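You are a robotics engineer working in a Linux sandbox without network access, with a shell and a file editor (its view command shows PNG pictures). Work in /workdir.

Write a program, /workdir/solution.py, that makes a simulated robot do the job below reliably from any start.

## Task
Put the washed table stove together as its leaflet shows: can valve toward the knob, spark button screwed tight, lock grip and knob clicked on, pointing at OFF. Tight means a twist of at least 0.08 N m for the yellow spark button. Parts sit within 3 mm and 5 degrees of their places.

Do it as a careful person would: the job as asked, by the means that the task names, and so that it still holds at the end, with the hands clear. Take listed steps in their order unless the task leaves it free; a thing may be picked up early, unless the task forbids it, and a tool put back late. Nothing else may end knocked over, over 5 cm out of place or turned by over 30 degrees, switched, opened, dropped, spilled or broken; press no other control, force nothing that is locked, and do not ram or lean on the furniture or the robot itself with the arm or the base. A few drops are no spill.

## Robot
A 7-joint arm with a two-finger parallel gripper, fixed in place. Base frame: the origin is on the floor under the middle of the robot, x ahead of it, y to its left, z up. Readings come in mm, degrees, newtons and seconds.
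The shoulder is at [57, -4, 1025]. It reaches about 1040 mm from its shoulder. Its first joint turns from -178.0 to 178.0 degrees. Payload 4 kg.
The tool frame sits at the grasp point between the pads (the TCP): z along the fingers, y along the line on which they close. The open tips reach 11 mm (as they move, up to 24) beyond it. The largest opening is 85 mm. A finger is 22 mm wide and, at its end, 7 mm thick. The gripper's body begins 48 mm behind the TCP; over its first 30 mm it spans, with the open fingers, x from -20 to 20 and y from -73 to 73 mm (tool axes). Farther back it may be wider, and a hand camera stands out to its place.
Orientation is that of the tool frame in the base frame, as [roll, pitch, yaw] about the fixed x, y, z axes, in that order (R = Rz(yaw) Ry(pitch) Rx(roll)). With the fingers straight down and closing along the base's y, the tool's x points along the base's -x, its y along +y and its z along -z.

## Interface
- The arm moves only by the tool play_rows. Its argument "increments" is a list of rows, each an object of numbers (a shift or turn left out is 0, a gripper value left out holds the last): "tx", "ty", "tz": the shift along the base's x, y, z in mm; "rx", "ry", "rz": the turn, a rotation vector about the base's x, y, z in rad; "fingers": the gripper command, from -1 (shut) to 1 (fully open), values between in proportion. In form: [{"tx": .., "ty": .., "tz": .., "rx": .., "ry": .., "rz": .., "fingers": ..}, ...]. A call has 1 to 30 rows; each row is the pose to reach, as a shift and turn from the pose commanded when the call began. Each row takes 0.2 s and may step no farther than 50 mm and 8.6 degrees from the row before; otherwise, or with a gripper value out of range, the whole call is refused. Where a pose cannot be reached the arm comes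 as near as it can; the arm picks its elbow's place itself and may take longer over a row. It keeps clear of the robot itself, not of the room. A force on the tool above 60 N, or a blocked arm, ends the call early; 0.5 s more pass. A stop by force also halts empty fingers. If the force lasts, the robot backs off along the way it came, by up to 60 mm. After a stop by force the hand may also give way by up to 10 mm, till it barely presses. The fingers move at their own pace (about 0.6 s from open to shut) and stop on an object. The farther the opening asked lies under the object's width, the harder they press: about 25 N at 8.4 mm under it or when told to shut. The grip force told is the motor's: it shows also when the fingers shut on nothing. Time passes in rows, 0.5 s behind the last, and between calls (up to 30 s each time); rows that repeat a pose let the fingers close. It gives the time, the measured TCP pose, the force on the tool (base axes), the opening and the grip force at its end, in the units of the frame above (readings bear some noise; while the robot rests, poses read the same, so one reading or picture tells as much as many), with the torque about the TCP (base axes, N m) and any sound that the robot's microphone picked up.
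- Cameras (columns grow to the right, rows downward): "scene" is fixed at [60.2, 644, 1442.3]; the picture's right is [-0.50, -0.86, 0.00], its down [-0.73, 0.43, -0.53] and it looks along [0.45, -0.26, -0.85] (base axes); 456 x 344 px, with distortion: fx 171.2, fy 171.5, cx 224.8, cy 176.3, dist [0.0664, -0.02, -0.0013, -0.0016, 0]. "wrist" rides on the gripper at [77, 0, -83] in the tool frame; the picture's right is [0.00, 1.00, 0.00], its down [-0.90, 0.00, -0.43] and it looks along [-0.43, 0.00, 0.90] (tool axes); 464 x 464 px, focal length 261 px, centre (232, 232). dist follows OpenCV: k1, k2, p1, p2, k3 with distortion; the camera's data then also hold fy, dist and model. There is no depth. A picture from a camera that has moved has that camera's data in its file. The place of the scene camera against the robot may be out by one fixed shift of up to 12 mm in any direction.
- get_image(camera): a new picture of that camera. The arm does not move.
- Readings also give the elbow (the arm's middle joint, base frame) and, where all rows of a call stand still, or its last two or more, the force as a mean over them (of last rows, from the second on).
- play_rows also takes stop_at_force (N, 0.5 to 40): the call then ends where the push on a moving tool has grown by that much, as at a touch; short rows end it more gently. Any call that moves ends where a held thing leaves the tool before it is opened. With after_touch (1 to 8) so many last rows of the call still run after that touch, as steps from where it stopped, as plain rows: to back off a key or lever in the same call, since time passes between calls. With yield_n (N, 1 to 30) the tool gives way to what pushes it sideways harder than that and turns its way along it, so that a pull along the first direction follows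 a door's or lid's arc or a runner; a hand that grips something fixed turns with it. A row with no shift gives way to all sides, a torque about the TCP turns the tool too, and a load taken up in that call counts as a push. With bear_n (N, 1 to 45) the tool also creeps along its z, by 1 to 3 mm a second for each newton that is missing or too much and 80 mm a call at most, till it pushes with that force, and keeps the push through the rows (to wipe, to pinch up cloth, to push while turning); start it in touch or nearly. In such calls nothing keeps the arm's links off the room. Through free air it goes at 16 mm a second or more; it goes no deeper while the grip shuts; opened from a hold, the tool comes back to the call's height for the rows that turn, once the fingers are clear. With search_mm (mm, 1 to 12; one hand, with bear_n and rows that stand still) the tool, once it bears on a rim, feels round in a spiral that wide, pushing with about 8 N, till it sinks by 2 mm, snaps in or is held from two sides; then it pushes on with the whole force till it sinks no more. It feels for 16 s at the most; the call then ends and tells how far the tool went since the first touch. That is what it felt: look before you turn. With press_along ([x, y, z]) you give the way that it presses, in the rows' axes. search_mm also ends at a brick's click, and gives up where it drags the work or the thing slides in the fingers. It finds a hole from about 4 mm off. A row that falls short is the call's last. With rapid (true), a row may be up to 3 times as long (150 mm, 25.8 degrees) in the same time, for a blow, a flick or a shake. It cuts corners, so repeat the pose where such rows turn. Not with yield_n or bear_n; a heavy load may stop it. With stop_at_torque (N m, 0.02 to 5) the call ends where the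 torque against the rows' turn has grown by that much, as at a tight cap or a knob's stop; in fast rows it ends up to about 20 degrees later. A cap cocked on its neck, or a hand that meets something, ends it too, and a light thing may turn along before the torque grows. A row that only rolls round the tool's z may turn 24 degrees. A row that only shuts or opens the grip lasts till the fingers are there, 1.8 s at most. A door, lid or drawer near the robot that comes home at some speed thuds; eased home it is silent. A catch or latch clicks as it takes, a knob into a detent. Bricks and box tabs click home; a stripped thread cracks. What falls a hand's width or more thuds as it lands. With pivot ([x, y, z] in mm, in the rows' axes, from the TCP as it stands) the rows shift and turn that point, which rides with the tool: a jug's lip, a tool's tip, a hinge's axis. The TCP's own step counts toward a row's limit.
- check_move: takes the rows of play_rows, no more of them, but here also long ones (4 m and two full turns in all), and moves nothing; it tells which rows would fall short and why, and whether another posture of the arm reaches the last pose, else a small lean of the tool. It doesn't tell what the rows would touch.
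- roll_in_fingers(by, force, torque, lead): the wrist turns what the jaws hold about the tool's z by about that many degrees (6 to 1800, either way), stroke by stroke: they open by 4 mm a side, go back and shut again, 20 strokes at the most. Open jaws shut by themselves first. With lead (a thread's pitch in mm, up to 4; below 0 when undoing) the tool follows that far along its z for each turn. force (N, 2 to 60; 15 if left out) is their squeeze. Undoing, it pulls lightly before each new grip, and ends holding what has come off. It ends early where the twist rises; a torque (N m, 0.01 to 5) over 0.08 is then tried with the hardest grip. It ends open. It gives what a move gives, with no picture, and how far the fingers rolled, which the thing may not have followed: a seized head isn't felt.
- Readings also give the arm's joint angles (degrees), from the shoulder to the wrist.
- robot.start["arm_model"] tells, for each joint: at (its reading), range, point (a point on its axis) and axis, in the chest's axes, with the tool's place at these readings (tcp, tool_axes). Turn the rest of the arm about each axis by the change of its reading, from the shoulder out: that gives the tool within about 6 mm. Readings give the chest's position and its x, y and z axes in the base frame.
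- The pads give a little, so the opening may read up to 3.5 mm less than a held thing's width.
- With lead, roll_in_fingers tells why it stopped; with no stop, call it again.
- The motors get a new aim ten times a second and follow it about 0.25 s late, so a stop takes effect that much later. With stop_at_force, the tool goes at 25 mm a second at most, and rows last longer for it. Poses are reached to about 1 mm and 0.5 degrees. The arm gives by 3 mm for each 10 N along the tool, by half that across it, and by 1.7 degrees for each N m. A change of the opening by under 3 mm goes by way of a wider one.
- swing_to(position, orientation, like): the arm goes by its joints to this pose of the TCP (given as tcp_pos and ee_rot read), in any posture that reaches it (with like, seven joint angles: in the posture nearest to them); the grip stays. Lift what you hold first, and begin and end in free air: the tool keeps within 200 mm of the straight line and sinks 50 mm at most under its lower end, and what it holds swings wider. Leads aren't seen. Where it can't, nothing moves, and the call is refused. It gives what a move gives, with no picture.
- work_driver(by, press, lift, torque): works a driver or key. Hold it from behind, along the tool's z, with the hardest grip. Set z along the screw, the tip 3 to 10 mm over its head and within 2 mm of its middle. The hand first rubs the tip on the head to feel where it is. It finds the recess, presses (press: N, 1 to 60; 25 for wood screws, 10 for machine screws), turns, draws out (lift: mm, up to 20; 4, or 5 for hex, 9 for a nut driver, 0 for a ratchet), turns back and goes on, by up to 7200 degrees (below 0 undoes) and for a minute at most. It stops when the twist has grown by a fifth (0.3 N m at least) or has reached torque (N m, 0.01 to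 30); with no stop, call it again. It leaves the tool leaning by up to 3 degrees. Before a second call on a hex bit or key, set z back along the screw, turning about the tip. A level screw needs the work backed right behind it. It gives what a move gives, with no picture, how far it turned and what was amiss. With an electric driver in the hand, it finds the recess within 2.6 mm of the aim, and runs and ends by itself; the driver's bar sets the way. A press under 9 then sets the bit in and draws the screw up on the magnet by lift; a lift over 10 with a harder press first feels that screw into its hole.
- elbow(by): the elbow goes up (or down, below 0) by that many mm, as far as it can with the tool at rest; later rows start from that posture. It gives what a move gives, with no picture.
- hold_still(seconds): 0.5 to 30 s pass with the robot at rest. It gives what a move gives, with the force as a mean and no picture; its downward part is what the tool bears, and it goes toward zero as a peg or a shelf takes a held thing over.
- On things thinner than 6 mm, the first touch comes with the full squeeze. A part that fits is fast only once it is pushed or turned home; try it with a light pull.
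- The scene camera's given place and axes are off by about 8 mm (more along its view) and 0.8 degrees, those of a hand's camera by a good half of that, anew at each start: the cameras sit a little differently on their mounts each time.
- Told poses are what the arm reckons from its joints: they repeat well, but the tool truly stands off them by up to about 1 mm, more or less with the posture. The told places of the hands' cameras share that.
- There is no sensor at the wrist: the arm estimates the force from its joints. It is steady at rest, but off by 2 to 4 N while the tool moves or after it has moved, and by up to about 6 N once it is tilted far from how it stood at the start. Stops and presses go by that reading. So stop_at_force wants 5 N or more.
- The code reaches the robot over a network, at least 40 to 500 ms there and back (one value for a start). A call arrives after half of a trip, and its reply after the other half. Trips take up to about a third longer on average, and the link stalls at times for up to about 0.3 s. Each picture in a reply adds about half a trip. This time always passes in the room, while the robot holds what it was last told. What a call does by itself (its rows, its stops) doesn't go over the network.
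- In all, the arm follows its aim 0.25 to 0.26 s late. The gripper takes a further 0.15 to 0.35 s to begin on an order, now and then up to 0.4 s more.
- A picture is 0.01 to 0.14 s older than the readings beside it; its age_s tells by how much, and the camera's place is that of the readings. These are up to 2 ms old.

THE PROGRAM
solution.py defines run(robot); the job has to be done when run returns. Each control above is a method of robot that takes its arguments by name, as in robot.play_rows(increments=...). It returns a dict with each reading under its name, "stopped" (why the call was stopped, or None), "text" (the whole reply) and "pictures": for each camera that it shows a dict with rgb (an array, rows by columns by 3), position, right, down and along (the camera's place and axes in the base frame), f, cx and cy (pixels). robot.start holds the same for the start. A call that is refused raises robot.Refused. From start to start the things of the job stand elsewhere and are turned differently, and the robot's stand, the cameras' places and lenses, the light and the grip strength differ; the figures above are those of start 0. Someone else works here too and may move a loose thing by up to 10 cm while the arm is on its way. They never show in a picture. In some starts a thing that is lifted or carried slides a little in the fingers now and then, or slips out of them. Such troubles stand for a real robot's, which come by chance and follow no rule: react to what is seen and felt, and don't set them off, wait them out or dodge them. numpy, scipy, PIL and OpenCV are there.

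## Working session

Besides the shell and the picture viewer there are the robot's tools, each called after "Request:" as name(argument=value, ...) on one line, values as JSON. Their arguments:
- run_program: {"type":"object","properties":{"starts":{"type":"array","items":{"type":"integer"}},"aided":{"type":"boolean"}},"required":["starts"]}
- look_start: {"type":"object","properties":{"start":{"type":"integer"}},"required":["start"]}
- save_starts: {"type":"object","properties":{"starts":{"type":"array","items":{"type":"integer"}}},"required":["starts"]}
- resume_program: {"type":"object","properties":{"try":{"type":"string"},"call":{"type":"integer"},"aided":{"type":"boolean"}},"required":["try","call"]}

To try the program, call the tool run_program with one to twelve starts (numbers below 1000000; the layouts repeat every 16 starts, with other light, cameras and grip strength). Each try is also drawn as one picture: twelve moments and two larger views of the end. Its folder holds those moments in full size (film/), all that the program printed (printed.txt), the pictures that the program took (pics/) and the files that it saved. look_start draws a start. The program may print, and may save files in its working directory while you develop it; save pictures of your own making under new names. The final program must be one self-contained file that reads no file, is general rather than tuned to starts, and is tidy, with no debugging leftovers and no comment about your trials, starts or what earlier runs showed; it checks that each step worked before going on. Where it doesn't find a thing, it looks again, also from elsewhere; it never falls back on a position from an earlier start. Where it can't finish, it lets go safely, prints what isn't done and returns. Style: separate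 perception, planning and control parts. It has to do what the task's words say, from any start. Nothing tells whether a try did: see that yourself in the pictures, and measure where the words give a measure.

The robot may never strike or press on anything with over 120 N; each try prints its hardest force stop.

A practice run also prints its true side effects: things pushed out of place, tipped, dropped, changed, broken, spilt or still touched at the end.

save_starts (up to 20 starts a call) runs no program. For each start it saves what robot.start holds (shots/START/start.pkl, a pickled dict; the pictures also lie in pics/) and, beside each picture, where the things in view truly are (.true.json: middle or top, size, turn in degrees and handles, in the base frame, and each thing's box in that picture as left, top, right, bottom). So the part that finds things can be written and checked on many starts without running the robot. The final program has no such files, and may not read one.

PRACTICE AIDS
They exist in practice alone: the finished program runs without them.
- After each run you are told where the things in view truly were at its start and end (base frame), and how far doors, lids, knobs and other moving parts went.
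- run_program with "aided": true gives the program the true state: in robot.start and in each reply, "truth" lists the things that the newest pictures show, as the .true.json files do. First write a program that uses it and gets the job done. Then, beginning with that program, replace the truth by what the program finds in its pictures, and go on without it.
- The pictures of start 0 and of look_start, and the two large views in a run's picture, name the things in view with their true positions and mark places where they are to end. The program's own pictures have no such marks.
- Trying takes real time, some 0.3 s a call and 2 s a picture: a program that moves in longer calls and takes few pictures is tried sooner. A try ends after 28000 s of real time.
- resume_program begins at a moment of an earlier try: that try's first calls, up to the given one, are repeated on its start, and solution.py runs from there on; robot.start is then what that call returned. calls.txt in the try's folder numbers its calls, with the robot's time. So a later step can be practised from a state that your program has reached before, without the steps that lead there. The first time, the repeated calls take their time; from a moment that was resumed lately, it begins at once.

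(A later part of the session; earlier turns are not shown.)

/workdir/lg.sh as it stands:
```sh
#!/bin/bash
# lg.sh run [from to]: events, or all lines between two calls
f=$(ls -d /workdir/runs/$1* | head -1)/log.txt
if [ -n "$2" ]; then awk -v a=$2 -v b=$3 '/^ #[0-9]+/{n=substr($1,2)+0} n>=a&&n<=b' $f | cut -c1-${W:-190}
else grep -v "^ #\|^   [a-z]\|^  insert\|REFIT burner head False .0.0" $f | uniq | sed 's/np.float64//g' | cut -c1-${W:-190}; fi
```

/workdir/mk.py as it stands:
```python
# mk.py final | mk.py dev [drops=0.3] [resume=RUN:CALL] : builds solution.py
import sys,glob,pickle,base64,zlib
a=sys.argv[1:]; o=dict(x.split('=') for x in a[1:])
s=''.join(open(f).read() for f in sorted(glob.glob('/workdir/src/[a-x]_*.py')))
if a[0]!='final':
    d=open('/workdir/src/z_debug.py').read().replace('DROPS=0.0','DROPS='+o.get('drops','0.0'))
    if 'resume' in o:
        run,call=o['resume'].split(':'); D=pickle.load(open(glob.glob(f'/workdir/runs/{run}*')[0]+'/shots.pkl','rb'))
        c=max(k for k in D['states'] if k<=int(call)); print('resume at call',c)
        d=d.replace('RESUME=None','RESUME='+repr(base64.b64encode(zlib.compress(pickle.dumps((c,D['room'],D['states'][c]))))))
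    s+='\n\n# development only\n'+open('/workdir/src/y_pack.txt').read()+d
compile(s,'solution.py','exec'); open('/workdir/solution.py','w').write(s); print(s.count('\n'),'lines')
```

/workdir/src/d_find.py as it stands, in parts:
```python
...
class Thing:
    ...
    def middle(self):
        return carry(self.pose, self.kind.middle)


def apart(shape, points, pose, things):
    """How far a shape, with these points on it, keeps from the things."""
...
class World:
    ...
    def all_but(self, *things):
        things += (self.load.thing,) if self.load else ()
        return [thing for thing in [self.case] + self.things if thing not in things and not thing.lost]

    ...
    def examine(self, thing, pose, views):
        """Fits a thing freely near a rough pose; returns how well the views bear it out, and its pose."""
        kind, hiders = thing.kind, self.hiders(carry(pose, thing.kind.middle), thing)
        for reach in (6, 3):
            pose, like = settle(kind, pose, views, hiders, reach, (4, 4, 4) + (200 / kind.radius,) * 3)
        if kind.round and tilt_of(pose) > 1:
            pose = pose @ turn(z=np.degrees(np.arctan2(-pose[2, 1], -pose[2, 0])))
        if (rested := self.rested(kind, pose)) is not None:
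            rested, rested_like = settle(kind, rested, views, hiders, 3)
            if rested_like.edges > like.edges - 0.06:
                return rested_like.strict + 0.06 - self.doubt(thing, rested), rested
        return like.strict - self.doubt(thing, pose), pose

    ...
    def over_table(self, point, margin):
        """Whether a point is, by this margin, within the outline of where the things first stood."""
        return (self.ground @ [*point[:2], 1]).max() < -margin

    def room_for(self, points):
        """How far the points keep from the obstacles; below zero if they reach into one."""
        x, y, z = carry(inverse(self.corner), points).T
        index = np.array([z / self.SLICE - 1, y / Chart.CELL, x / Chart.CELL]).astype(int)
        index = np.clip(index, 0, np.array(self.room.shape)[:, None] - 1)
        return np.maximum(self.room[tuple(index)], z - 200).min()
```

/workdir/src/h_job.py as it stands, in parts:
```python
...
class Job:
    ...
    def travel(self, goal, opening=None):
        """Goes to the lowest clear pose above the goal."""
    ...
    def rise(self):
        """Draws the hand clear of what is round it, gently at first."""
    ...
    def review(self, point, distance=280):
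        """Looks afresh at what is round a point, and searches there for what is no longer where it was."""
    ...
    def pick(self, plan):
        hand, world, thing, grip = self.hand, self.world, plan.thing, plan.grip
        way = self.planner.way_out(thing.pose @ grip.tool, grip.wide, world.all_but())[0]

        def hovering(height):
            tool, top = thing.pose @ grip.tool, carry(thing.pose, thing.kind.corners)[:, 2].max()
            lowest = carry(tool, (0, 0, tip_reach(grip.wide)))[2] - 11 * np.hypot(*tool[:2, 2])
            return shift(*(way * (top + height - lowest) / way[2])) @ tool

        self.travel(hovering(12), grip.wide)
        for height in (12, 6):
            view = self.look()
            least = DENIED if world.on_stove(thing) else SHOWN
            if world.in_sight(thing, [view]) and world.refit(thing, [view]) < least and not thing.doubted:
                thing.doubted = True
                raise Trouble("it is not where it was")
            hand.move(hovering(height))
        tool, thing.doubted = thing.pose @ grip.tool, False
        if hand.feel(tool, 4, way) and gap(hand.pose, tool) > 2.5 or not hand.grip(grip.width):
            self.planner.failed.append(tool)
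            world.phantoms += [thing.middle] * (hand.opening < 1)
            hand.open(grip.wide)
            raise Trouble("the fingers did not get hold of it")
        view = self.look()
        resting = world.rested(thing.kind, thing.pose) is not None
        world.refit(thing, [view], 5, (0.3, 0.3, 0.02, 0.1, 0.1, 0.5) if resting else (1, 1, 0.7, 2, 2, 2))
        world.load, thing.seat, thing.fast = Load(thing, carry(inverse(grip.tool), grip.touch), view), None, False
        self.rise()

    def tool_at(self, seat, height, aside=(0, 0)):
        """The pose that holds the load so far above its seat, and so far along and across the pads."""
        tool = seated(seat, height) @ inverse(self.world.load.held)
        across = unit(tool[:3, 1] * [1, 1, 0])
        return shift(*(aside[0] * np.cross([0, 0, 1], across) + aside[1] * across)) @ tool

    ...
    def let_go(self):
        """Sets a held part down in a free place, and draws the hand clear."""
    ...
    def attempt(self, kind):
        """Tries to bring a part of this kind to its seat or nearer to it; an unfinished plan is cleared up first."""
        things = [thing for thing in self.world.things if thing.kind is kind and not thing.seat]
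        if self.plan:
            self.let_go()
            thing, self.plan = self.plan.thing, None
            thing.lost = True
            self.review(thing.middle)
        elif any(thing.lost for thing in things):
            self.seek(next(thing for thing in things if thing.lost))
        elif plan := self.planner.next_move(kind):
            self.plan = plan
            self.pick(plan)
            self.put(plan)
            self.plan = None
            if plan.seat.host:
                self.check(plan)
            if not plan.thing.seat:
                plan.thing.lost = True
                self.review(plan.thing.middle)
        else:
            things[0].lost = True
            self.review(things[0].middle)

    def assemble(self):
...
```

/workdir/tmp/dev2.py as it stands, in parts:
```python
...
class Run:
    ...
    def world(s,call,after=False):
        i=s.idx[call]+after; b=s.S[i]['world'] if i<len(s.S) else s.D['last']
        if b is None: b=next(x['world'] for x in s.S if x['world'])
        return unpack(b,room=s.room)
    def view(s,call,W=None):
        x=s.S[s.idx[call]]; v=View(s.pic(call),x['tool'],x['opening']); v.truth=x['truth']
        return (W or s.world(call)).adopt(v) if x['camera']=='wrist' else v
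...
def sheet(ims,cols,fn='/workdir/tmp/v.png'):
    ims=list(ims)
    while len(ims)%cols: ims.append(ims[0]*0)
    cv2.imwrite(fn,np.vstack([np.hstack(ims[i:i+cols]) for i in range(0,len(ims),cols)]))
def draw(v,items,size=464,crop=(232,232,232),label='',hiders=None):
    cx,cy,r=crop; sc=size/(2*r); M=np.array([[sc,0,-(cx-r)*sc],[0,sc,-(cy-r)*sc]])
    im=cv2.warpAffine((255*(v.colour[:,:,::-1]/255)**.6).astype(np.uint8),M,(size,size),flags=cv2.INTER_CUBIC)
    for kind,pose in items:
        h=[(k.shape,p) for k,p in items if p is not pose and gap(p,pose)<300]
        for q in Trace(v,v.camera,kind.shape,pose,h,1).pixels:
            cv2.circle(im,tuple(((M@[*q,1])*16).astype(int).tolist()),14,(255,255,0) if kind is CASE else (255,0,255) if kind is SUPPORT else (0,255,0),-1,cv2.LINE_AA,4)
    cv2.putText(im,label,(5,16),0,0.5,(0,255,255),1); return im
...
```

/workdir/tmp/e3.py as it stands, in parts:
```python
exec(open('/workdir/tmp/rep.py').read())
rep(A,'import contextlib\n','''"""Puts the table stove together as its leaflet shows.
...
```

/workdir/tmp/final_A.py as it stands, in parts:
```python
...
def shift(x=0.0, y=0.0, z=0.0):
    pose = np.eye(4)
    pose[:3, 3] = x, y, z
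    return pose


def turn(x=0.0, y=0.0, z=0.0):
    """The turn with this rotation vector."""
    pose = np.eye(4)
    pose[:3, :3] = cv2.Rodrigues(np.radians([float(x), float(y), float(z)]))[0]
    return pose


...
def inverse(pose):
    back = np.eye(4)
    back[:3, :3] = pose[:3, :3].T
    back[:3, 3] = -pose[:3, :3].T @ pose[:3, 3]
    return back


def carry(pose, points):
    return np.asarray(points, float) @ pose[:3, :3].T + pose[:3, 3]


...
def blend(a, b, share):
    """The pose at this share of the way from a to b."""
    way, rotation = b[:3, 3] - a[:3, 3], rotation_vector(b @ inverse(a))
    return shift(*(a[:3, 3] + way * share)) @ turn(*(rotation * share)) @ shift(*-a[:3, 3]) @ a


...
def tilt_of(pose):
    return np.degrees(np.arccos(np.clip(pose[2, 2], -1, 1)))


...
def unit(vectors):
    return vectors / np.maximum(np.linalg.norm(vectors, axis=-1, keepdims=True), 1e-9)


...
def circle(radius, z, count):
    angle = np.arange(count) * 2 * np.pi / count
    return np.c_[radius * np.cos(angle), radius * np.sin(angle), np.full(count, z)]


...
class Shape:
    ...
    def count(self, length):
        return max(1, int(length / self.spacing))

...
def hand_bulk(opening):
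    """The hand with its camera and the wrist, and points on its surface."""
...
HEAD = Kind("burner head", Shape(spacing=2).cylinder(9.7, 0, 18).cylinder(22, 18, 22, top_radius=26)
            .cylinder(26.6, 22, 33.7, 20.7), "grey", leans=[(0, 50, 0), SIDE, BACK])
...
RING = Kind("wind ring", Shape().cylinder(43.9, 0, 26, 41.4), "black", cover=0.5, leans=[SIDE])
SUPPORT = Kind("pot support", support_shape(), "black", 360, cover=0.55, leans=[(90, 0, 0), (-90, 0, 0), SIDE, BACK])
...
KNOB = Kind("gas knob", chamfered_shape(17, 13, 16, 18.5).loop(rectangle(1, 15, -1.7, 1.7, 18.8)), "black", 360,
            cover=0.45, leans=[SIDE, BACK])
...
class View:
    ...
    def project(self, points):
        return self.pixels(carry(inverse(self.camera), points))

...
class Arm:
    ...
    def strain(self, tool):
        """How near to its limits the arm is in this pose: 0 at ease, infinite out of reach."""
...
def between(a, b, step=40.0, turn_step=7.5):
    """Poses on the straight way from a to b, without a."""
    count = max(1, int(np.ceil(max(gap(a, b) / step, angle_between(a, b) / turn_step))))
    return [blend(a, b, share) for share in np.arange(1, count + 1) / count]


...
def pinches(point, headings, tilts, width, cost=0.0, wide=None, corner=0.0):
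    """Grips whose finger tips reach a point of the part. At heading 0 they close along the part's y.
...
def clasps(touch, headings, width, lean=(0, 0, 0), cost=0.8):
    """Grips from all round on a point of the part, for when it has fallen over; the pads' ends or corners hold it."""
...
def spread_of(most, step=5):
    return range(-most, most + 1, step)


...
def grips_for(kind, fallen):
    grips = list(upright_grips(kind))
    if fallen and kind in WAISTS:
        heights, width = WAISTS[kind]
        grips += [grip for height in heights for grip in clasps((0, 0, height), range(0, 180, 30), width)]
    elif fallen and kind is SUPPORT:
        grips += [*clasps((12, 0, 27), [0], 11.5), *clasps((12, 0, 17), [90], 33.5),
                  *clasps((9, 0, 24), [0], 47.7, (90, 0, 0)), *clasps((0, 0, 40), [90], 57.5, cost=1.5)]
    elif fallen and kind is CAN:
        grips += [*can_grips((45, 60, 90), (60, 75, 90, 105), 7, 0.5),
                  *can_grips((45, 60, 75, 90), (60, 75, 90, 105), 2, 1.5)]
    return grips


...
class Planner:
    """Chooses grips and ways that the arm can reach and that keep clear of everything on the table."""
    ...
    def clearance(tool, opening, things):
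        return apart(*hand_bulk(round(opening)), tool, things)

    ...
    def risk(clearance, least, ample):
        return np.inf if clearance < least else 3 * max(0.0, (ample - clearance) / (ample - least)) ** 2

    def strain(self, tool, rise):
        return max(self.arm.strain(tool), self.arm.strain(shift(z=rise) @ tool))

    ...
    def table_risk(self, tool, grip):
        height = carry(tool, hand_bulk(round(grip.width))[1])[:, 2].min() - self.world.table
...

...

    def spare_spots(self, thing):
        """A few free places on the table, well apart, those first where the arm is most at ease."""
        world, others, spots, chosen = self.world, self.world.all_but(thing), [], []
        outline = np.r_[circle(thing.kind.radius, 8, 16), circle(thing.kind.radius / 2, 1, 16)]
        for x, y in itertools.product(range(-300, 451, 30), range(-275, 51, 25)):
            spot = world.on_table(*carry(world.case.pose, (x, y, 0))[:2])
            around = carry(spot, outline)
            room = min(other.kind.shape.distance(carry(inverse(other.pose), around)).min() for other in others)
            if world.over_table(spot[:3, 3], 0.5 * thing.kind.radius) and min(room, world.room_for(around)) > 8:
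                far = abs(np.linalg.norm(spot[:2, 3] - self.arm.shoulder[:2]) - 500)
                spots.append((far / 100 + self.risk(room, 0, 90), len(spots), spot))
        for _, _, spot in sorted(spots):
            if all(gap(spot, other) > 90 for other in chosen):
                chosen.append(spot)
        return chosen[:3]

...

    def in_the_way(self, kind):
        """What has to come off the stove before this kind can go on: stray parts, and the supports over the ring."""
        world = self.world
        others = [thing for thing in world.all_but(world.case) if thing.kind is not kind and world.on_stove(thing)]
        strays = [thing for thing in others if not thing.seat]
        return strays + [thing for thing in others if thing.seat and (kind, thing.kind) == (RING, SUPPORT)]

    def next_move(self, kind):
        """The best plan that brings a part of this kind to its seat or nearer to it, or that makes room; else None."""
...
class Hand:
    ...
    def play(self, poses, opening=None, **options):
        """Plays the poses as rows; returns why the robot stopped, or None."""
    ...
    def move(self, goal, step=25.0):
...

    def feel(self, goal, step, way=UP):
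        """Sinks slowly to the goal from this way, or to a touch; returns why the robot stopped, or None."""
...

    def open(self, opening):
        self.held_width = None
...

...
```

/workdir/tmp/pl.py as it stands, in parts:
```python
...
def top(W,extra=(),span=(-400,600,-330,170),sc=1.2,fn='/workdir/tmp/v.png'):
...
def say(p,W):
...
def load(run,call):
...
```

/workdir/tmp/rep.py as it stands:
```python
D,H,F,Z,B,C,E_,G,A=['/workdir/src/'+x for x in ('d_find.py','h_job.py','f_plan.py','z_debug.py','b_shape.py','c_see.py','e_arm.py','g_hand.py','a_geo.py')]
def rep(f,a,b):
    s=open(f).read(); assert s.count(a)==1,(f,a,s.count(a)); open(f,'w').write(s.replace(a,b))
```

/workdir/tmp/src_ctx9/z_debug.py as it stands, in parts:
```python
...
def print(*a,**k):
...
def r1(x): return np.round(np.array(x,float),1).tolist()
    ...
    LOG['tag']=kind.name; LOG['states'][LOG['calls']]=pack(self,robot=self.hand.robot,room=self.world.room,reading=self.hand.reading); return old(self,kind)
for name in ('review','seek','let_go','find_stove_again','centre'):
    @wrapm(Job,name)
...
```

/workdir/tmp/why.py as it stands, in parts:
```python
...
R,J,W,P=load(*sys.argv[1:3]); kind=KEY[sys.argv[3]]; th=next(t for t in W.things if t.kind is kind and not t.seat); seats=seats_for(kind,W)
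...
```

```bash
cd /workdir/tmp && cat why.py; cat > o3.py <<'E'
from dev2 import *
ims=[]
for spec in sys.argv[1:]:
    n,c,kind=spec.split(':'); R=Run(n); c=min(R.calls,key=lambda k:abs(k-int(c))); W=R.world(c,after=True)
    t=next(t for t in W.things if kind in t.kind.name and not t.seat); v=R.view(c,W); px=v.project(t.middle)
    ims.append(draw(v,[(t.kind,t.pose)],400,(int(px[0]),int(px[1]),80),f'{n[-3:]} {c}'))
sheet(ims,3)
E
OMP_NUM_THREADS=1 timeout 200 python o3.py 024_start96:175:ring 024_start97:490:knob 024_start101:240:support && echo ok
```

```text
# why.py run call kind : where the grips get lost
from pl import *
R,J,W,P=load(*sys.argv[1:3]); kind=KEY[sys.argv[3]]; th=next(t for t in W.things if t.kind is kind and not t.seat); seats=seats_for(kind,W)
print('dist',np.linalg.norm(th.middle[:2]-J.arm.shoulder[:2]),'pose in stove',r2(inverse(W.case.pose)@th.pose)[:3])
G=[g for g in grips_for(kind,tilt_of(th.pose)>1) if th.pose[2]@g.tool[:,2]<-0.3]; print('grips',len(G))
ok=[(g,P.strain(th.pose@g.tool,50)) for g in G]; ok=[(g,s) for g,s in ok if s<np.inf]; print('reach',len(ok))
rows=[]
for g,s in ok:
  for g in (g,g._replace(wide=min(g.width+8,85))):
    t=th.pose@g.tool; rows.append((g,s,P.table_risk(t,g),P.clearance(t,g.wide,[th]),P.clearance(t,g.wide,W.all_but(th)),P.way_out(t,g.wide,W.all_but())[1],P.pick_risk(th,g)))
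print('table',sum(r[2]<np.inf for r in rows),'self',sum(r[3]>=.2 for r in rows),'others',sum(r[4]>=.5 for r in rows),'way',sum(r[5]>0 for r in rows),'all',sum(r[6]<np.inf for r in rows))
rows.sort(key=lambda r:(r[0].cost+r[1]+r[6],-min(r[3:6])))
for g,*x in rows[:int(os.environ.get('N',8))]: print(g.width,g.wide,round(g.cost,1),'strain,table,self,others,way,risk',r1(x),'lean',round(180-tilt_of(th.pose@g.tool)),'upright lean',round(180-tilt_of(g.tool)),r1(carry(g.tool,(0,0,tip_reach(g.width)))))
g=rows[0][0]; top(W,[(hand_bulk(round(g.wide))[0],th.pose@g.tool,(0,160,0))],span=(-400,600,-330,260),sc=1.0)
ok
```

View /workdir/tmp/v.png

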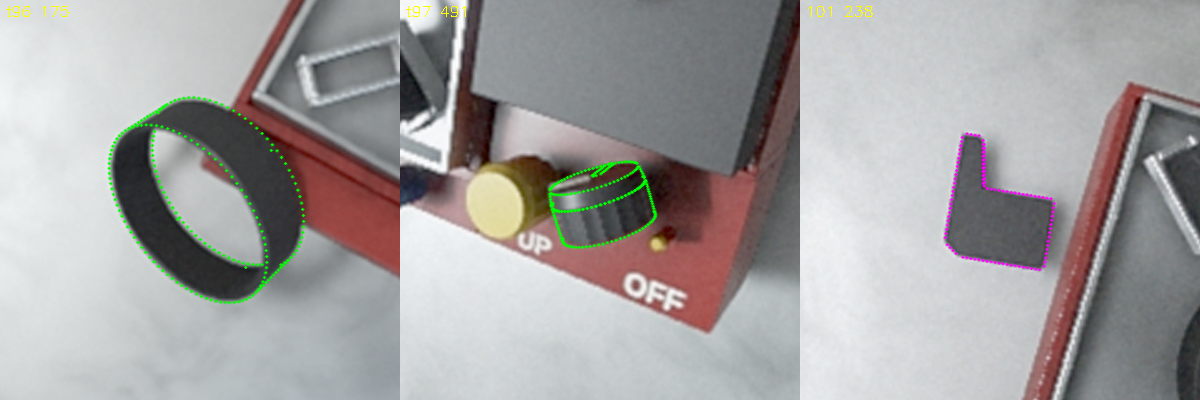

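```bash
cd /workdir/tmp && cp v.png v3.png; cat pl.py | head -20; export OMP_NUM_THREADS=1 N=4; timeout 250 python why.py 024_start101 242 'pot support'; timeout 250 python why.py 024_start97 491 'gas knob'; cp v3.png v.png
```

```text
# pl.py run call : top view of the believed world, and the planner's answer
from dev2 import *
import time
def top(W,extra=(),span=(-400,600,-330,170),sc=1.2,fn='/workdir/tmp/v.png'):
    x0,x1,y0,y1=span; im=np.full((int((y1-y0)*sc),int((x1-x0)*sc),3),255,np.uint8); B=inverse(W.case.pose)
    px=lambda p:np.rint(np.c_[(p[:,0]-x0)*sc,(y1-p[:,1])*sc]).astype(np.int32)
    if W.room is not None:
        g=np.array([[x,y,50] for x in range(x0,x1,6) for y in range(y0,y1,6)],float); w=carry(W.case.pose,g)
        x,y,z=carry(inverse(W.corner),w).T; idx=np.clip(np.array([0*z,y/3,x/3]).astype(int),0,np.array(W.room.shape)[:,None]-1); r=W.room[tuple(idx)]
        for q in px(g[r<0]): cv2.circle(im,tuple(q.tolist()),2,(180,180,255),-1)
        for q in px(g[(W.ground[:,:2]@w[:,:2].T+W.ground[:,2:]).max(0)>0]): cv2.circle(im,tuple(q.tolist()),1,(200,200,200),-1)
    for th in [W.case]+W.things:
        for c in th.kind.shape.corners: cv2.polylines(im,[cv2.convexHull(px(carry(B@th.pose,c)))],True,(0,0,255) if th.lost else (0,0,0),1)
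    for shape,pose,col in extra:
        for c in shape.corners: cv2.polylines(im,[cv2.convexHull(px(carry(B@pose,c)))],True,col,1)
    if fn: cv2.imwrite(fn,im)
    return im
def say(p,W):
    if not p: return 'NONE'
    a,b=p.thing.pose@p.grip.tool,seated(p.seat,p.drop)@p.grip.tool
dist 748.5828723799956 pose in stove [[0.13, 0.0, -0.99, -157.35], [-0.99, 0.0, -0.13, 51.58], [0.0, 1.0, 0.0, 6.0]]
grips 388
reach 30
table 16 self 60 others 0 way 0 all 0
47.7 55.7 1.5 strain,table,self,others,way,risk [1.1, 0.0, 4.0, -16.4, -13.6, inf] lean 10 upright lean 90 [0.6, -1.8, 24.0]
47.7 55.7 1.5 strain,table,self,others,way,risk [0.0, 0.3, 4.0, -16.4, -13.6, inf] lean 10 upright lean 90 [0.6, -1.8, 24.0]
47.7 55.7 1.5 strain,table,self,others,way,risk [0.8, 0.0, 4.0, -17.9, -14.7, inf] lean 20 upright lean 90 [0.4, -0.3, 24.0]
47.7 55.7 1.5 strain,table,self,others,way,risk [0.0, 0.0, 4.0, -17.9, -14.7, inf] lean 20 upright lean 90 [0.4, -0.3, 24.0]
dist 555.0431350635324 pose in stove [[-0.05, -0.88, -0.47, 102.6], [0.09, -0.47, 0.88, -70.8], [-1.0, -0.0, 0.1, 73.8]]
grips 568
reach 266
table 532 self 532 others 0 way 32 all 0
34 42 1.5 strain,table,self,others,way,risk [0.0, 0.0, 4.0, -0.5, -0.2, inf] lean 46 upright lean 120 [-1.1, -0.6, 16.5]
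34 42 1.5 strain,table,self,others,way,risk [0.8, 3.6, 3.9, -0.5, 2.3, inf] lean 70 upright lean 150 [-4.6, -2.7, 14.8]
34 42 1.5 strain,table,self,others,way,risk [1.0, 3.6, 3.9, -0.5, 2.3, inf] lean 70 upright lean 150 [-4.6, -2.7, 14.8]
34 42 1.5 strain,table,self,others,way,risk [0.0, 0.0, 4.0, -0.6, 1.4, inf] lean 53 upright lean 130 [-2.3, -1.3, 16.2]
```

```bash
cd /workdir
sed -n 20,40p tmp/pl.py; sed -n 1,60p src/e_arm.py
```

```text
    a,b=p.thing.pose@p.grip.tool,seated(p.seat,p.drop)@p.grip.tool
    return f"{p.thing.kind.name} cost {p.cost:.1f} grip {p.grip.cost:.1f} w{p.grip.width}/{p.grip.wide} lean {180-tilt_of(a):.0f}>{180-tilt_of(b):.0f} tilt {tilt_of(p.thing.pose):.0f}>{tilt_of(seated(p.seat)):.0f} drop {p.drop} {'' if p.seat.host else 'TO TABLE'} {r1(carry(inverse(W.case.pose),p.thing.middle))}>{r1(carry(inverse(W.case.pose)@seated(p.seat),p.thing.kind.middle))}"
def load(run,call):
    R=Run(run); J=R.job(int(call)); return R,J,J.world,J.planner
if __name__=='__main__':
    R,J,W,P=load(*sys.argv[1:3]); kind=KEY[sys.argv[3]] if len(sys.argv)>3 else J.due()[0]; t=time.time(); p=P.next_move(kind); print(say(p,W),round(time.time()-t))
    print('shoulder',r1(carry(inverse(W.case.pose),J.arm.shoulder)))
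    top(W,[(hand_bulk(round(p.grip.wide))[0],p.thing.pose@p.grip.tool,(0,160,0)),(hand_bulk(round(p.grip.loose))[0],seated(p.seat,p.drop)@p.grip.tool,(255,0,0))] if p else [])


# ======================================================================================
# Planning
# ======================================================================================

DOWN = turn(y=180)


def tool_pose(reading):
    pose = shift(*reading["tcp_pos"])
    pose[:3, :3] = Rotation.from_euler("xyz", reading["ee_rot"], degrees=True).as_matrix()
    return pose


class Arm:
    """The arm's kinematics with its elbow upright."""

    def __init__(self, start):
        model = start["arm_model"]
        points = np.array(model["point"]) @ np.array(start["chest axes"]) + start["chest position"]
        tcp = np.array(model["tcp"]) @ np.array(start["chest axes"]) + start["chest position"]
        self.shoulder = np.r_[points[0, :2], points[1, 2]]
        self.upper, self.fore = np.linalg.norm(points[3] - points[1]), np.linalg.norm(points[5] - points[3])
        self.hand = np.linalg.norm(tcp - points[5])
        self.longest, self.shortest = self.upper + self.fore - 7, 262.0
        self.camera = inverse(tool_pose(start)) @ View(start["pictures"]["wrist"], tool_pose(start), 85).told

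    def wrist(self, tool):
        return tool[:3, 3] - self.hand * tool[:3, 2] - self.shoulder

    def joints(self, tool):
        wrist = self.wrist(tool)
        cosine = (wrist @ wrist - self.upper ** 2 - self.fore ** 2) / (2 * self.upper * self.fore)
        elbow = np.arccos(np.clip(cosine, -1, 1))
        lift = np.arctan2(np.hypot(*wrist[:2]), wrist[2]) - np.arctan2(self.fore * np.sin(elbow),
                                                                       self.upper + self.fore * np.cos(elbow))
        base, lift, elbow = np.degrees([np.arctan2(wrist[1], wrist[0]), lift, elbow])
        rest = turn(y=-lift - elbow) @ turn(z=-base) @ tool @ turn(z=180)
        fifth, seventh = -np.degrees(np.arctan2([rest[1, 2], rest[2, 1]], [rest[0, 2], -rest[2, 0]]))
        return np.array([base, lift, 0.0, elbow, fifth, tilt_of(rest), seventh])

    @staticmethod
    def orientation(joints):
        return (turn(z=joints[0]) @ turn(y=joints[1] + joints[3]) @ turn(z=-joints[4]) @ turn(y=joints[5])
                @ turn(z=180 - joints[6]))

    def strain(self, tool):
        """How near to its limits the arm is in this pose: 0 at ease, infinite out of reach."""
        length = np.linalg.norm(self.wrist(tool))
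        if not self.shortest - 0.5 <= length <= self.longest + 0.5:
            return np.inf
        joints = self.joints(tool)
        room = np.array([(self.longest - length) / 35, (length - self.shortest) / 30, (125 - abs(joints[4])) / 40,
                         (joints[5] - 14) / 18, (113 - joints[5]) / 10, (168 - abs(joints[6])) / 30])
        return np.inf if room.min() < -0.03 else float((np.maximum(1 - room, 0) ** 2).sum())

    def within_reach(self, tool):
        """The pose, moved level toward or away from the shoulder as far as the arm's length demands."""
        wrist = self.wrist(tool)
```

```bash
cd /workdir && python - <<'E'
exec(open('/workdir/tmp/rep.py').read())
rep(D,'''        if kind.round and tilt_of(pose) > 1:
            pose = pose @ turn(z=np.degrees''','''        if kind is RING and tilt_of(pose) > 90:
            pose = pose @ shift(*2 * kind.middle) @ turn(x=180)
        if kind.round and tilt_of(pose) > 1:
            pose = pose @ turn(z=np.degrees''')
rep(F,'''        grips += [grip for height in heights for grip in clasps((0, 0, height), range(0, 180, 30), width)]
''','''        grips += [grip for height in heights for grip in clasps((0, 0, height), range(0, 180, 30), width)]
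        if kind is not HEAD:
            grips += clasps(kind.middle, [0], 2 * kind.middle[2], (90, 0, 0), 2.5)
''')
rep(F,'''    def spare_spots(self, thing):
''','''    def awkward(self, pose, room):
        """How awkward a place on the table is, for the arm's reach and for the room round it."""
        return abs(np.linalg.norm(pose[:2, 3] - self.arm.shoulder[:2]) - 500) / 100 + self.risk(max(room, 0), 0, 90)

    def spare_spots(self, thing):
''')
rep(F,'''                far = abs(np.linalg.norm(spot[:2, 3] - self.arm.shoulder[:2]) - 500)
                spots.append((far / 100 + self.risk(room, 0, 90), len(spots), spot))
''','''                spots.append((self.awkward(spot, room), len(spots), spot))
''')
rep(F,'''    def in_the_way(self, kind):
''','''    def strokes(self, thing, way):
        """Strokes of the shut fingers that push a thing this way over the table, as (cost, start, end)."""
        others, foot = self.world.all_but(thing), np.r_[thing.middle[:2], self.world.table + 3]
        for grip in pinches(foot, range(0, 180, 30), spread_of(30, 15), 0, corner=10):
            if self.strain(grip.tool, 50) < np.inf:
                starts = (shift(*unit(way) * -back) @ grip.tool for back in itertools.count(0, 4))
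                start = next(start for start in starts if self.clearance(start, 0, [thing]) > 3)
                stroke = [shift(*way * share) @ start for share in np.linspace(0, 1, 5)]
                room = min([self.clearance(tool, 0, others) for tool in stroke]
                           + [self.clearance(shift(z=up) @ start, 0, others + [thing]) for up in (10, 25, 45)])
                cost = sum(self.strain(tool, 50) + 3 * self.table_risk(tool, grip) for tool in (start, stroke[-1]))
                yield grip.cost + cost + self.risk(room, 1, 6), start, stroke[-1]

    def shove(self, thing):
        """The start and end of the best stroke that pushes a thing to a less awkward place, or None."""
        world, kind, strokes = self.world, thing.kind, []
        for way in circle(60, 0, 18):
            poses = [shift(*way * share) @ thing.pose for share in np.linspace(0, 1, 5)]
            rooms = [apart(kind.shape, kind.skin, pose, world.all_but(thing)) for pose in poses]
            gain = self.awkward(poses[0], rooms[0]) - self.awkward(poses[-1], rooms[-1])
            if (gain > 0.3 and min(rooms) > min(rooms[0], 6) - 2 and world.over_table(thing.middle + way, 0)
                    and world.room_for(carry(poses[-1], kind.corners)) > 10):
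                strokes += [(cost - gain, *ends) for cost, *ends in self.strokes(thing, way) if cost < 8]
        return min(strokes, key=lambda stroke: stroke[0])[1:] if strokes else None

    def in_the_way(self, kind):
''')
rep(H,'''            self.planner.failed.append(tool)
''','')
rep(H,'''    def tool_at(self, seat, height''','''    def shove(self, thing):
        """Pushes a thing that no grip reaches with the shut fingers, if there is a way to."""
        hand, stroke = self.hand, self.planner.shove(thing)
        if stroke:
            start, end = stroke
            self.travel(start, 0)
            thing.lost = True
            if not hand.feel(start, 4):
                hand.play(between(start, end, 5), stop_at_force=12.0)
                hand.move(blend(hand.pose, start, 0.1))
            self.rise()

    def tool_at(self, seat, height''')
rep(H,'''        if self.plan:
            self.let_go()
            thing, self.plan = self.plan.thing, None
            thing.lost = True
            self.review(thing.middle)
''','''        if self.plan:
            thing = self.plan.thing
            self.planner.failed.append(thing.pose @ self.plan.grip.tool)
            self.let_go()
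            thing.lost, self.plan = True, None
            self.review(thing.middle)
''')
rep(H,'''        else:
            things[0].lost = True
''','''        else:
            self.shove(things[0])
            things[0].lost = True
''')
rep(Z,"""'find_stove_again','centre'):""","""'find_stove_again','centre','shove'):""")
E
cd tmp; export OMP_NUM_THREADS=1; cat > t9.py <<'E'
from pl import *
a=sys.argv[1]
if a=='ring':
    R,J,W,P=load('024_start96',138); t=next(t for t in W.things if t.kind is RING); t.pose=t.pose@shift(z=26)@turn(x=180); t0=time.time(); print(say(P.next_move(RING),W),time.time()-t0)
    R,J,W,P=load('024_start97',491); t0=time.time(); print(say(P.next_move(KNOB),W),time.time()-t0)
    R,J,W,P=load('024_start97',440); t0=time.time(); print(say(P.next_move(KNOB),W),time.time()-t0)
else:
    R,J,W,P=load('024_start101',242); t=next(t for t in W.things if t.kind is SUPPORT and not t.seat); t0=time.time(); s=P.shove(t); print(time.time()-t0)
    print([r1(carry(inverse(W.case.pose)@p,(0,0,24))) for p in s],180-tilt_of(s[0]))
    top(W,[(hand_bulk(0)[0],s[0],(0,160,0))],span=(-400,100,-150,200),sc=1.6)
E
(timeout 400 python t9.py ring &  timeout 400 python t9.py sup; wait)
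```

```text
3.512840509414673
[[-165.0, 76.3, 8.2], [-190.3, 21.9, 8.2]] 30.0
wind ring cost 0.4 grip 0.1 w2.6/22 lean 44>10 tilt 54>0 drop 4  [-136.3, -118.9, 43.1]>[-52.6, 12.6, 74.6] 5.365491628646851
gas knob cost 10.6 grip 3.2 w18.5/26.5 lean 6>0 tilt 84>90 drop 0 TO TABLE [98.2, -62.7, 74.7]>[360.0, -125.0, 17.0] 13.954479932785034
gas knob cost 10.5 grip 3.2 w18.5/26.5 lean 11>5 tilt 94>90 drop 0 TO TABLE [98.4, -63.0, 74.9]>[360.0, -125.0, 17.0] 14.02133059501648
```

```bash
cd /workdir && python - <<'E'
exec(open('/workdir/tmp/rep.py').read())
rep('/workdir/mk.py',"""    if 'resume' in o:""","""    d=d.replace('LIMIT=1300','LIMIT='+o.get('limit','1300'))
    if 'resume' in o:""")
E
python mk.py dev resume=024_start101:242 limit=345
```

```text
resume at call 242
2390 lines
```

Request:
resume_program(try="024_start101", call=242, aided=true)

```text
start 101: the program ran to its end; ended at 631 s after 104 calls; force stops 0; side effects: st cradle is still touched; picture: runs/025_start101/film.png
truly, at the start (base frame, mm): red stove case middle [500.0, 500.0, 777.0], turned -45.0 degrees; steel drip pan middle [324.0, 724.0, 749.0], turned -42.0 degrees; grey burner head middle [132.0, 665.0, 757.0], turned 50.0 degrees; brass burner cap middle [306.0, 429.0, 748.0], turned 56.0 degrees; black wind ring middle [214.0, 542.0, 753.0], turned -45.0 degrees; pot support middle [387.0, 399.0, 764.0], turned 140.0 degrees; pot support middle [279.0, 603.0, 764.0], turned 144.0 degrees; pot support middle [368.0, 356.0, 764.0], turned -54.0 degrees; pot support middle [725.0, 156.0, 764.0], turned -150.0 degrees; grey can cradle middle [691.0, 320.0, 754.0], turned -35.0 degrees; orange gas can middle [599.0, 238.0, 805.0], turned 42.0 degrees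; black can cover middle [890.0, 374.0, 762.0], turned -86.0 degrees; green battery middle [485.0, 299.0, 765.0], turned -76.0 degrees; gas knob middle [588.0, 151.0, 749.0], turned -51.0 degrees; blue lock grip middle [649.0, 186.0, 752.0], turned -24.0 degrees; yellow spark button middle [640.0, 120.0, 753.0], turned -51.0 degrees
truly, at the end (base frame, mm): red stove case middle [500.0, 500.0, 777.0], turned -45.0 degrees; steel drip pan middle [471.0, 547.0, 807.0], turned -45.0 degrees; grey burner head middle [471.0, 546.0, 815.0], turned 107.0 degrees; brass burner cap middle [472.0, 546.0, 834.0], turned 100.0 degrees; black wind ring middle [472.0, 547.0, 815.0], turned 62.0 degrees; pot support middle [539.0, 546.0, 826.0], turned 0.0 degrees; pot support middle [471.0, 481.0, 826.0], turned -90.0 degrees; pot support middle [472.0, 614.0, 826.0], turned 90.0 degrees; pot support middle [405.0, 548.0, 826.0], turned 179.0 degrees; grey can cradle middle [691.0, 320.0, 754.0], turned -35.0 degrees; orange gas can middle [599.0, 238.0, 805.0], turned 42.0 degrees; black can cover middle [890.0, 374.0, 762.0], turned -86.0 degrees; green battery middle [485.0, 299.0, 765.0], turned -76.0 degrees; gas knob middle [588.0, 151.0, 749.0], turned -51.0 degrees; yellow spark button middle [640.0, 120.0, 753.0], turned -51.0 degrees; stained membrane filter middle [810.0, 117.0, 816.0], turned -45.0 degrees
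#346 EXC  can cradle RuntimeError: limit
#346 end: cpu 66 wall 778 rss 274
```

```bash
cd /workdir && ./lg.sh 025_start101 | cut -c1-170 | head -14; W=120 ./lg.sh 025_start101 243 249 | grep -v pic | head -12; python mk.py dev resume=024_start97:440 limit=600
```

```text
PLAN #242 pot support 20s NONE
  SHOVE #242
  REVIEW #249
   RECOVER pot support 0.87 7s seats 1 [(0.87, 90), (0.87, 90), (0.87, 90), (0.87, 90), (0.87, 90), (0.87, 90)] at [-198.7, 3.3, 6.0] err [-0.1, 0.9, -0.4] tilt 90.0/90
PLAN #259 pot support 6s cost 7.8 grip 1.1 w33.5/51.5 lean 0>0 tilt 90>90 drop 0 TO TABLE [-198.7, 3.3, 6.0]
  REVIEW #280
   RECOVER pot support 0.9 7s seats 1 [(0.9, 90), (0.9, 90), (0.9, 90), (0.9, 90), (0.9, 90), (0.9, 90)] at [-150.2, -198.9, 6.0] err [0.2, 0.5, -0.4] tilt 90.0/90
PLAN #286 pot support 8s cost 4.1 grip 1.5 w33.5/51.5 lean 50>40 tilt 90>0 drop 0 TO TABLE [-150.2, -198.8, 6.0]
  REVIEW #311
   RECOVER pot support 0.82 8s seats 1 [(0.82, 0), (0.82, 0), (0.82, 0), (0.82, 0), (0.82, 0), (0.82, 0)] at [-149.5, -199.0, 23.0] err [-0.5, 0.8, -1.3] tilt 0.6/0
PLAN #317 pot support 0s cost 0.0 grip 0.0 w11.5/29.5 lean 1>0 tilt 1>0 drop 0  [-149.5, -199.0, 23.0]
PLAN #339 can cradle 2s cost 1.0 grip 0.1 w76/85 lean 10>10 tilt 0>0 drop 8  [262.6, 9.1, 13.6]
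Traceback (most recent call last):
    File "solution.py", line 2381, in run
 #243 play_25 t=433 z=899.5 F=[-1.   0.3 -0.6] w=0.0/24.8 q3=13 q7=107  
resume at call 440
2390 lines
```

Request:
resume_program(try="024_start97", call=440, aided=true)

```text
start 97: the program ran to its end; ended at 1021 s after 55 calls; force stops 0; side effects: none; picture: runs/026_start97/film.png
truly, at the start (base frame, mm): red stove case middle [320.0, 587.0, 777.0], turned -44.0 degrees; steel drip pan middle [102.0, 811.0, 749.0], turned -44.0 degrees; grey burner head middle [-46.0, 756.0, 757.0], turned -1.0 degrees; brass burner cap middle [98.0, 509.0, 748.0], turned 43.0 degrees; black wind ring middle [2.0, 607.0, 753.0], turned -48.0 degrees; pot support middle [-136.0, 647.0, 764.0], turned -33.0 degrees; pot support middle [370.0, 286.0, 764.0], turned 84.0 degrees; pot support middle [319.0, 352.0, 764.0], turned -83.0 degrees; pot support middle [197.0, 416.0, 764.0], turned 116.0 degrees; grey can cradle middle [566.0, 463.0, 754.0], turned 137.0 degrees; orange gas can middle [483.0, 317.0, 805.0], turned -44.0 degrees; black can cover middle [673.0, 304.0, 762.0], turned -40.0 degrees; green battery middle [488.0, 167.0, 765.0], turned -118.0 degrees; gas knob middle [325.0, 229.0, 749.0], turned 122.0 degrees; blue lock grip middle [414.0, 141.0, 752.0], turned 173.0 degrees; yellow spark button middle [428.0, 260.0, 753.0], turned 178.0 degrees
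truly, at the end (base frame, mm): red stove case middle [320.0, 587.0, 777.0], turned -44.0 degrees; steel drip pan middle [290.0, 632.0, 807.0], turned -134.0 degrees; grey burner head middle [291.0, 633.0, 815.0], turned 46.0 degrees; brass burner cap middle [292.0, 633.0, 834.0], turned -155.0 degrees; black wind ring middle [289.0, 633.0, 815.0], turned 117.0 degrees; pot support middle [291.0, 565.0, 826.0], turned -89.0 degrees; pot support middle [222.0, 631.0, 826.0], turned -179.0 degrees; pot support middle [288.0, 700.0, 826.0], turned 91.0 degrees; pot support middle [356.0, 634.0, 826.0], turned 1.0 degrees; black can cover middle [409.0, 547.0, 816.0], turned -44.0 degrees; gas knob middle [357.0, 452.0, 808.0], turned -60.0 degrees; blue lock grip middle [257.0, 518.0, 811.0], turned 173.0 degrees; yellow spark button middle [313.0, 491.0, 812.0], turned 179.0 degrees; stove leaflet middle [485.0, 797.0, 873.0], turned -52.0 degrees
#451 gas knob: it slipped out of the fingers
#495 end: cpu 27 wall 1037 rss 290
```

```bash
cd /workdir; wc -l src/*; ./lg.sh 026_start97
```

```text
   102 src/a_geo.py
   313 src/b_shape.py
   192 src/c_see.py
   600 src/d_find.py
    97 src/e_arm.py
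   411 src/f_plan.py
   106 src/g_hand.py
   415 src/h_job.py
    14 src/y_pack.txt
   137 src/z_debug.py
  2387 total
PLAN #440 gas knob 15s cost 10.5 grip 3.2 w18.5/26.5 lean 11>5 tilt 94>90 drop 0 TO TABLE [98.4, -63.0, 74.9]
   REFIT gas knob 0.24 [0.24, 1.0] [0.1, -0.0, 0.6, -0.3, 0.2, -0.0] err [0.1, 0.8, -0.8] tilt 93.8/87
gas knob: it slipped out of the fingers
  LET_GO #451
  REVIEW #454
   RECOVER gas knob 0.81 2s seats 1 [(0.81, 0), (0.81, 0), (0.75, 0), (0.75, 0), (0.74, 0), (0.57, 174)] at [214.4, -233.0, 9.2] err [-0.1, 0.9, -0.4] tilt 0.0/0
PLAN #463 gas knob 3s cost 0.5 grip 0.2 w34/52 lean 20>20 tilt 0>0 drop 0  [214.4, -233.0, 9.2]
  INSERT gas knob True 5 calls
  REVIEW #488
end: cpu 27 wall 1037 rss 290
```

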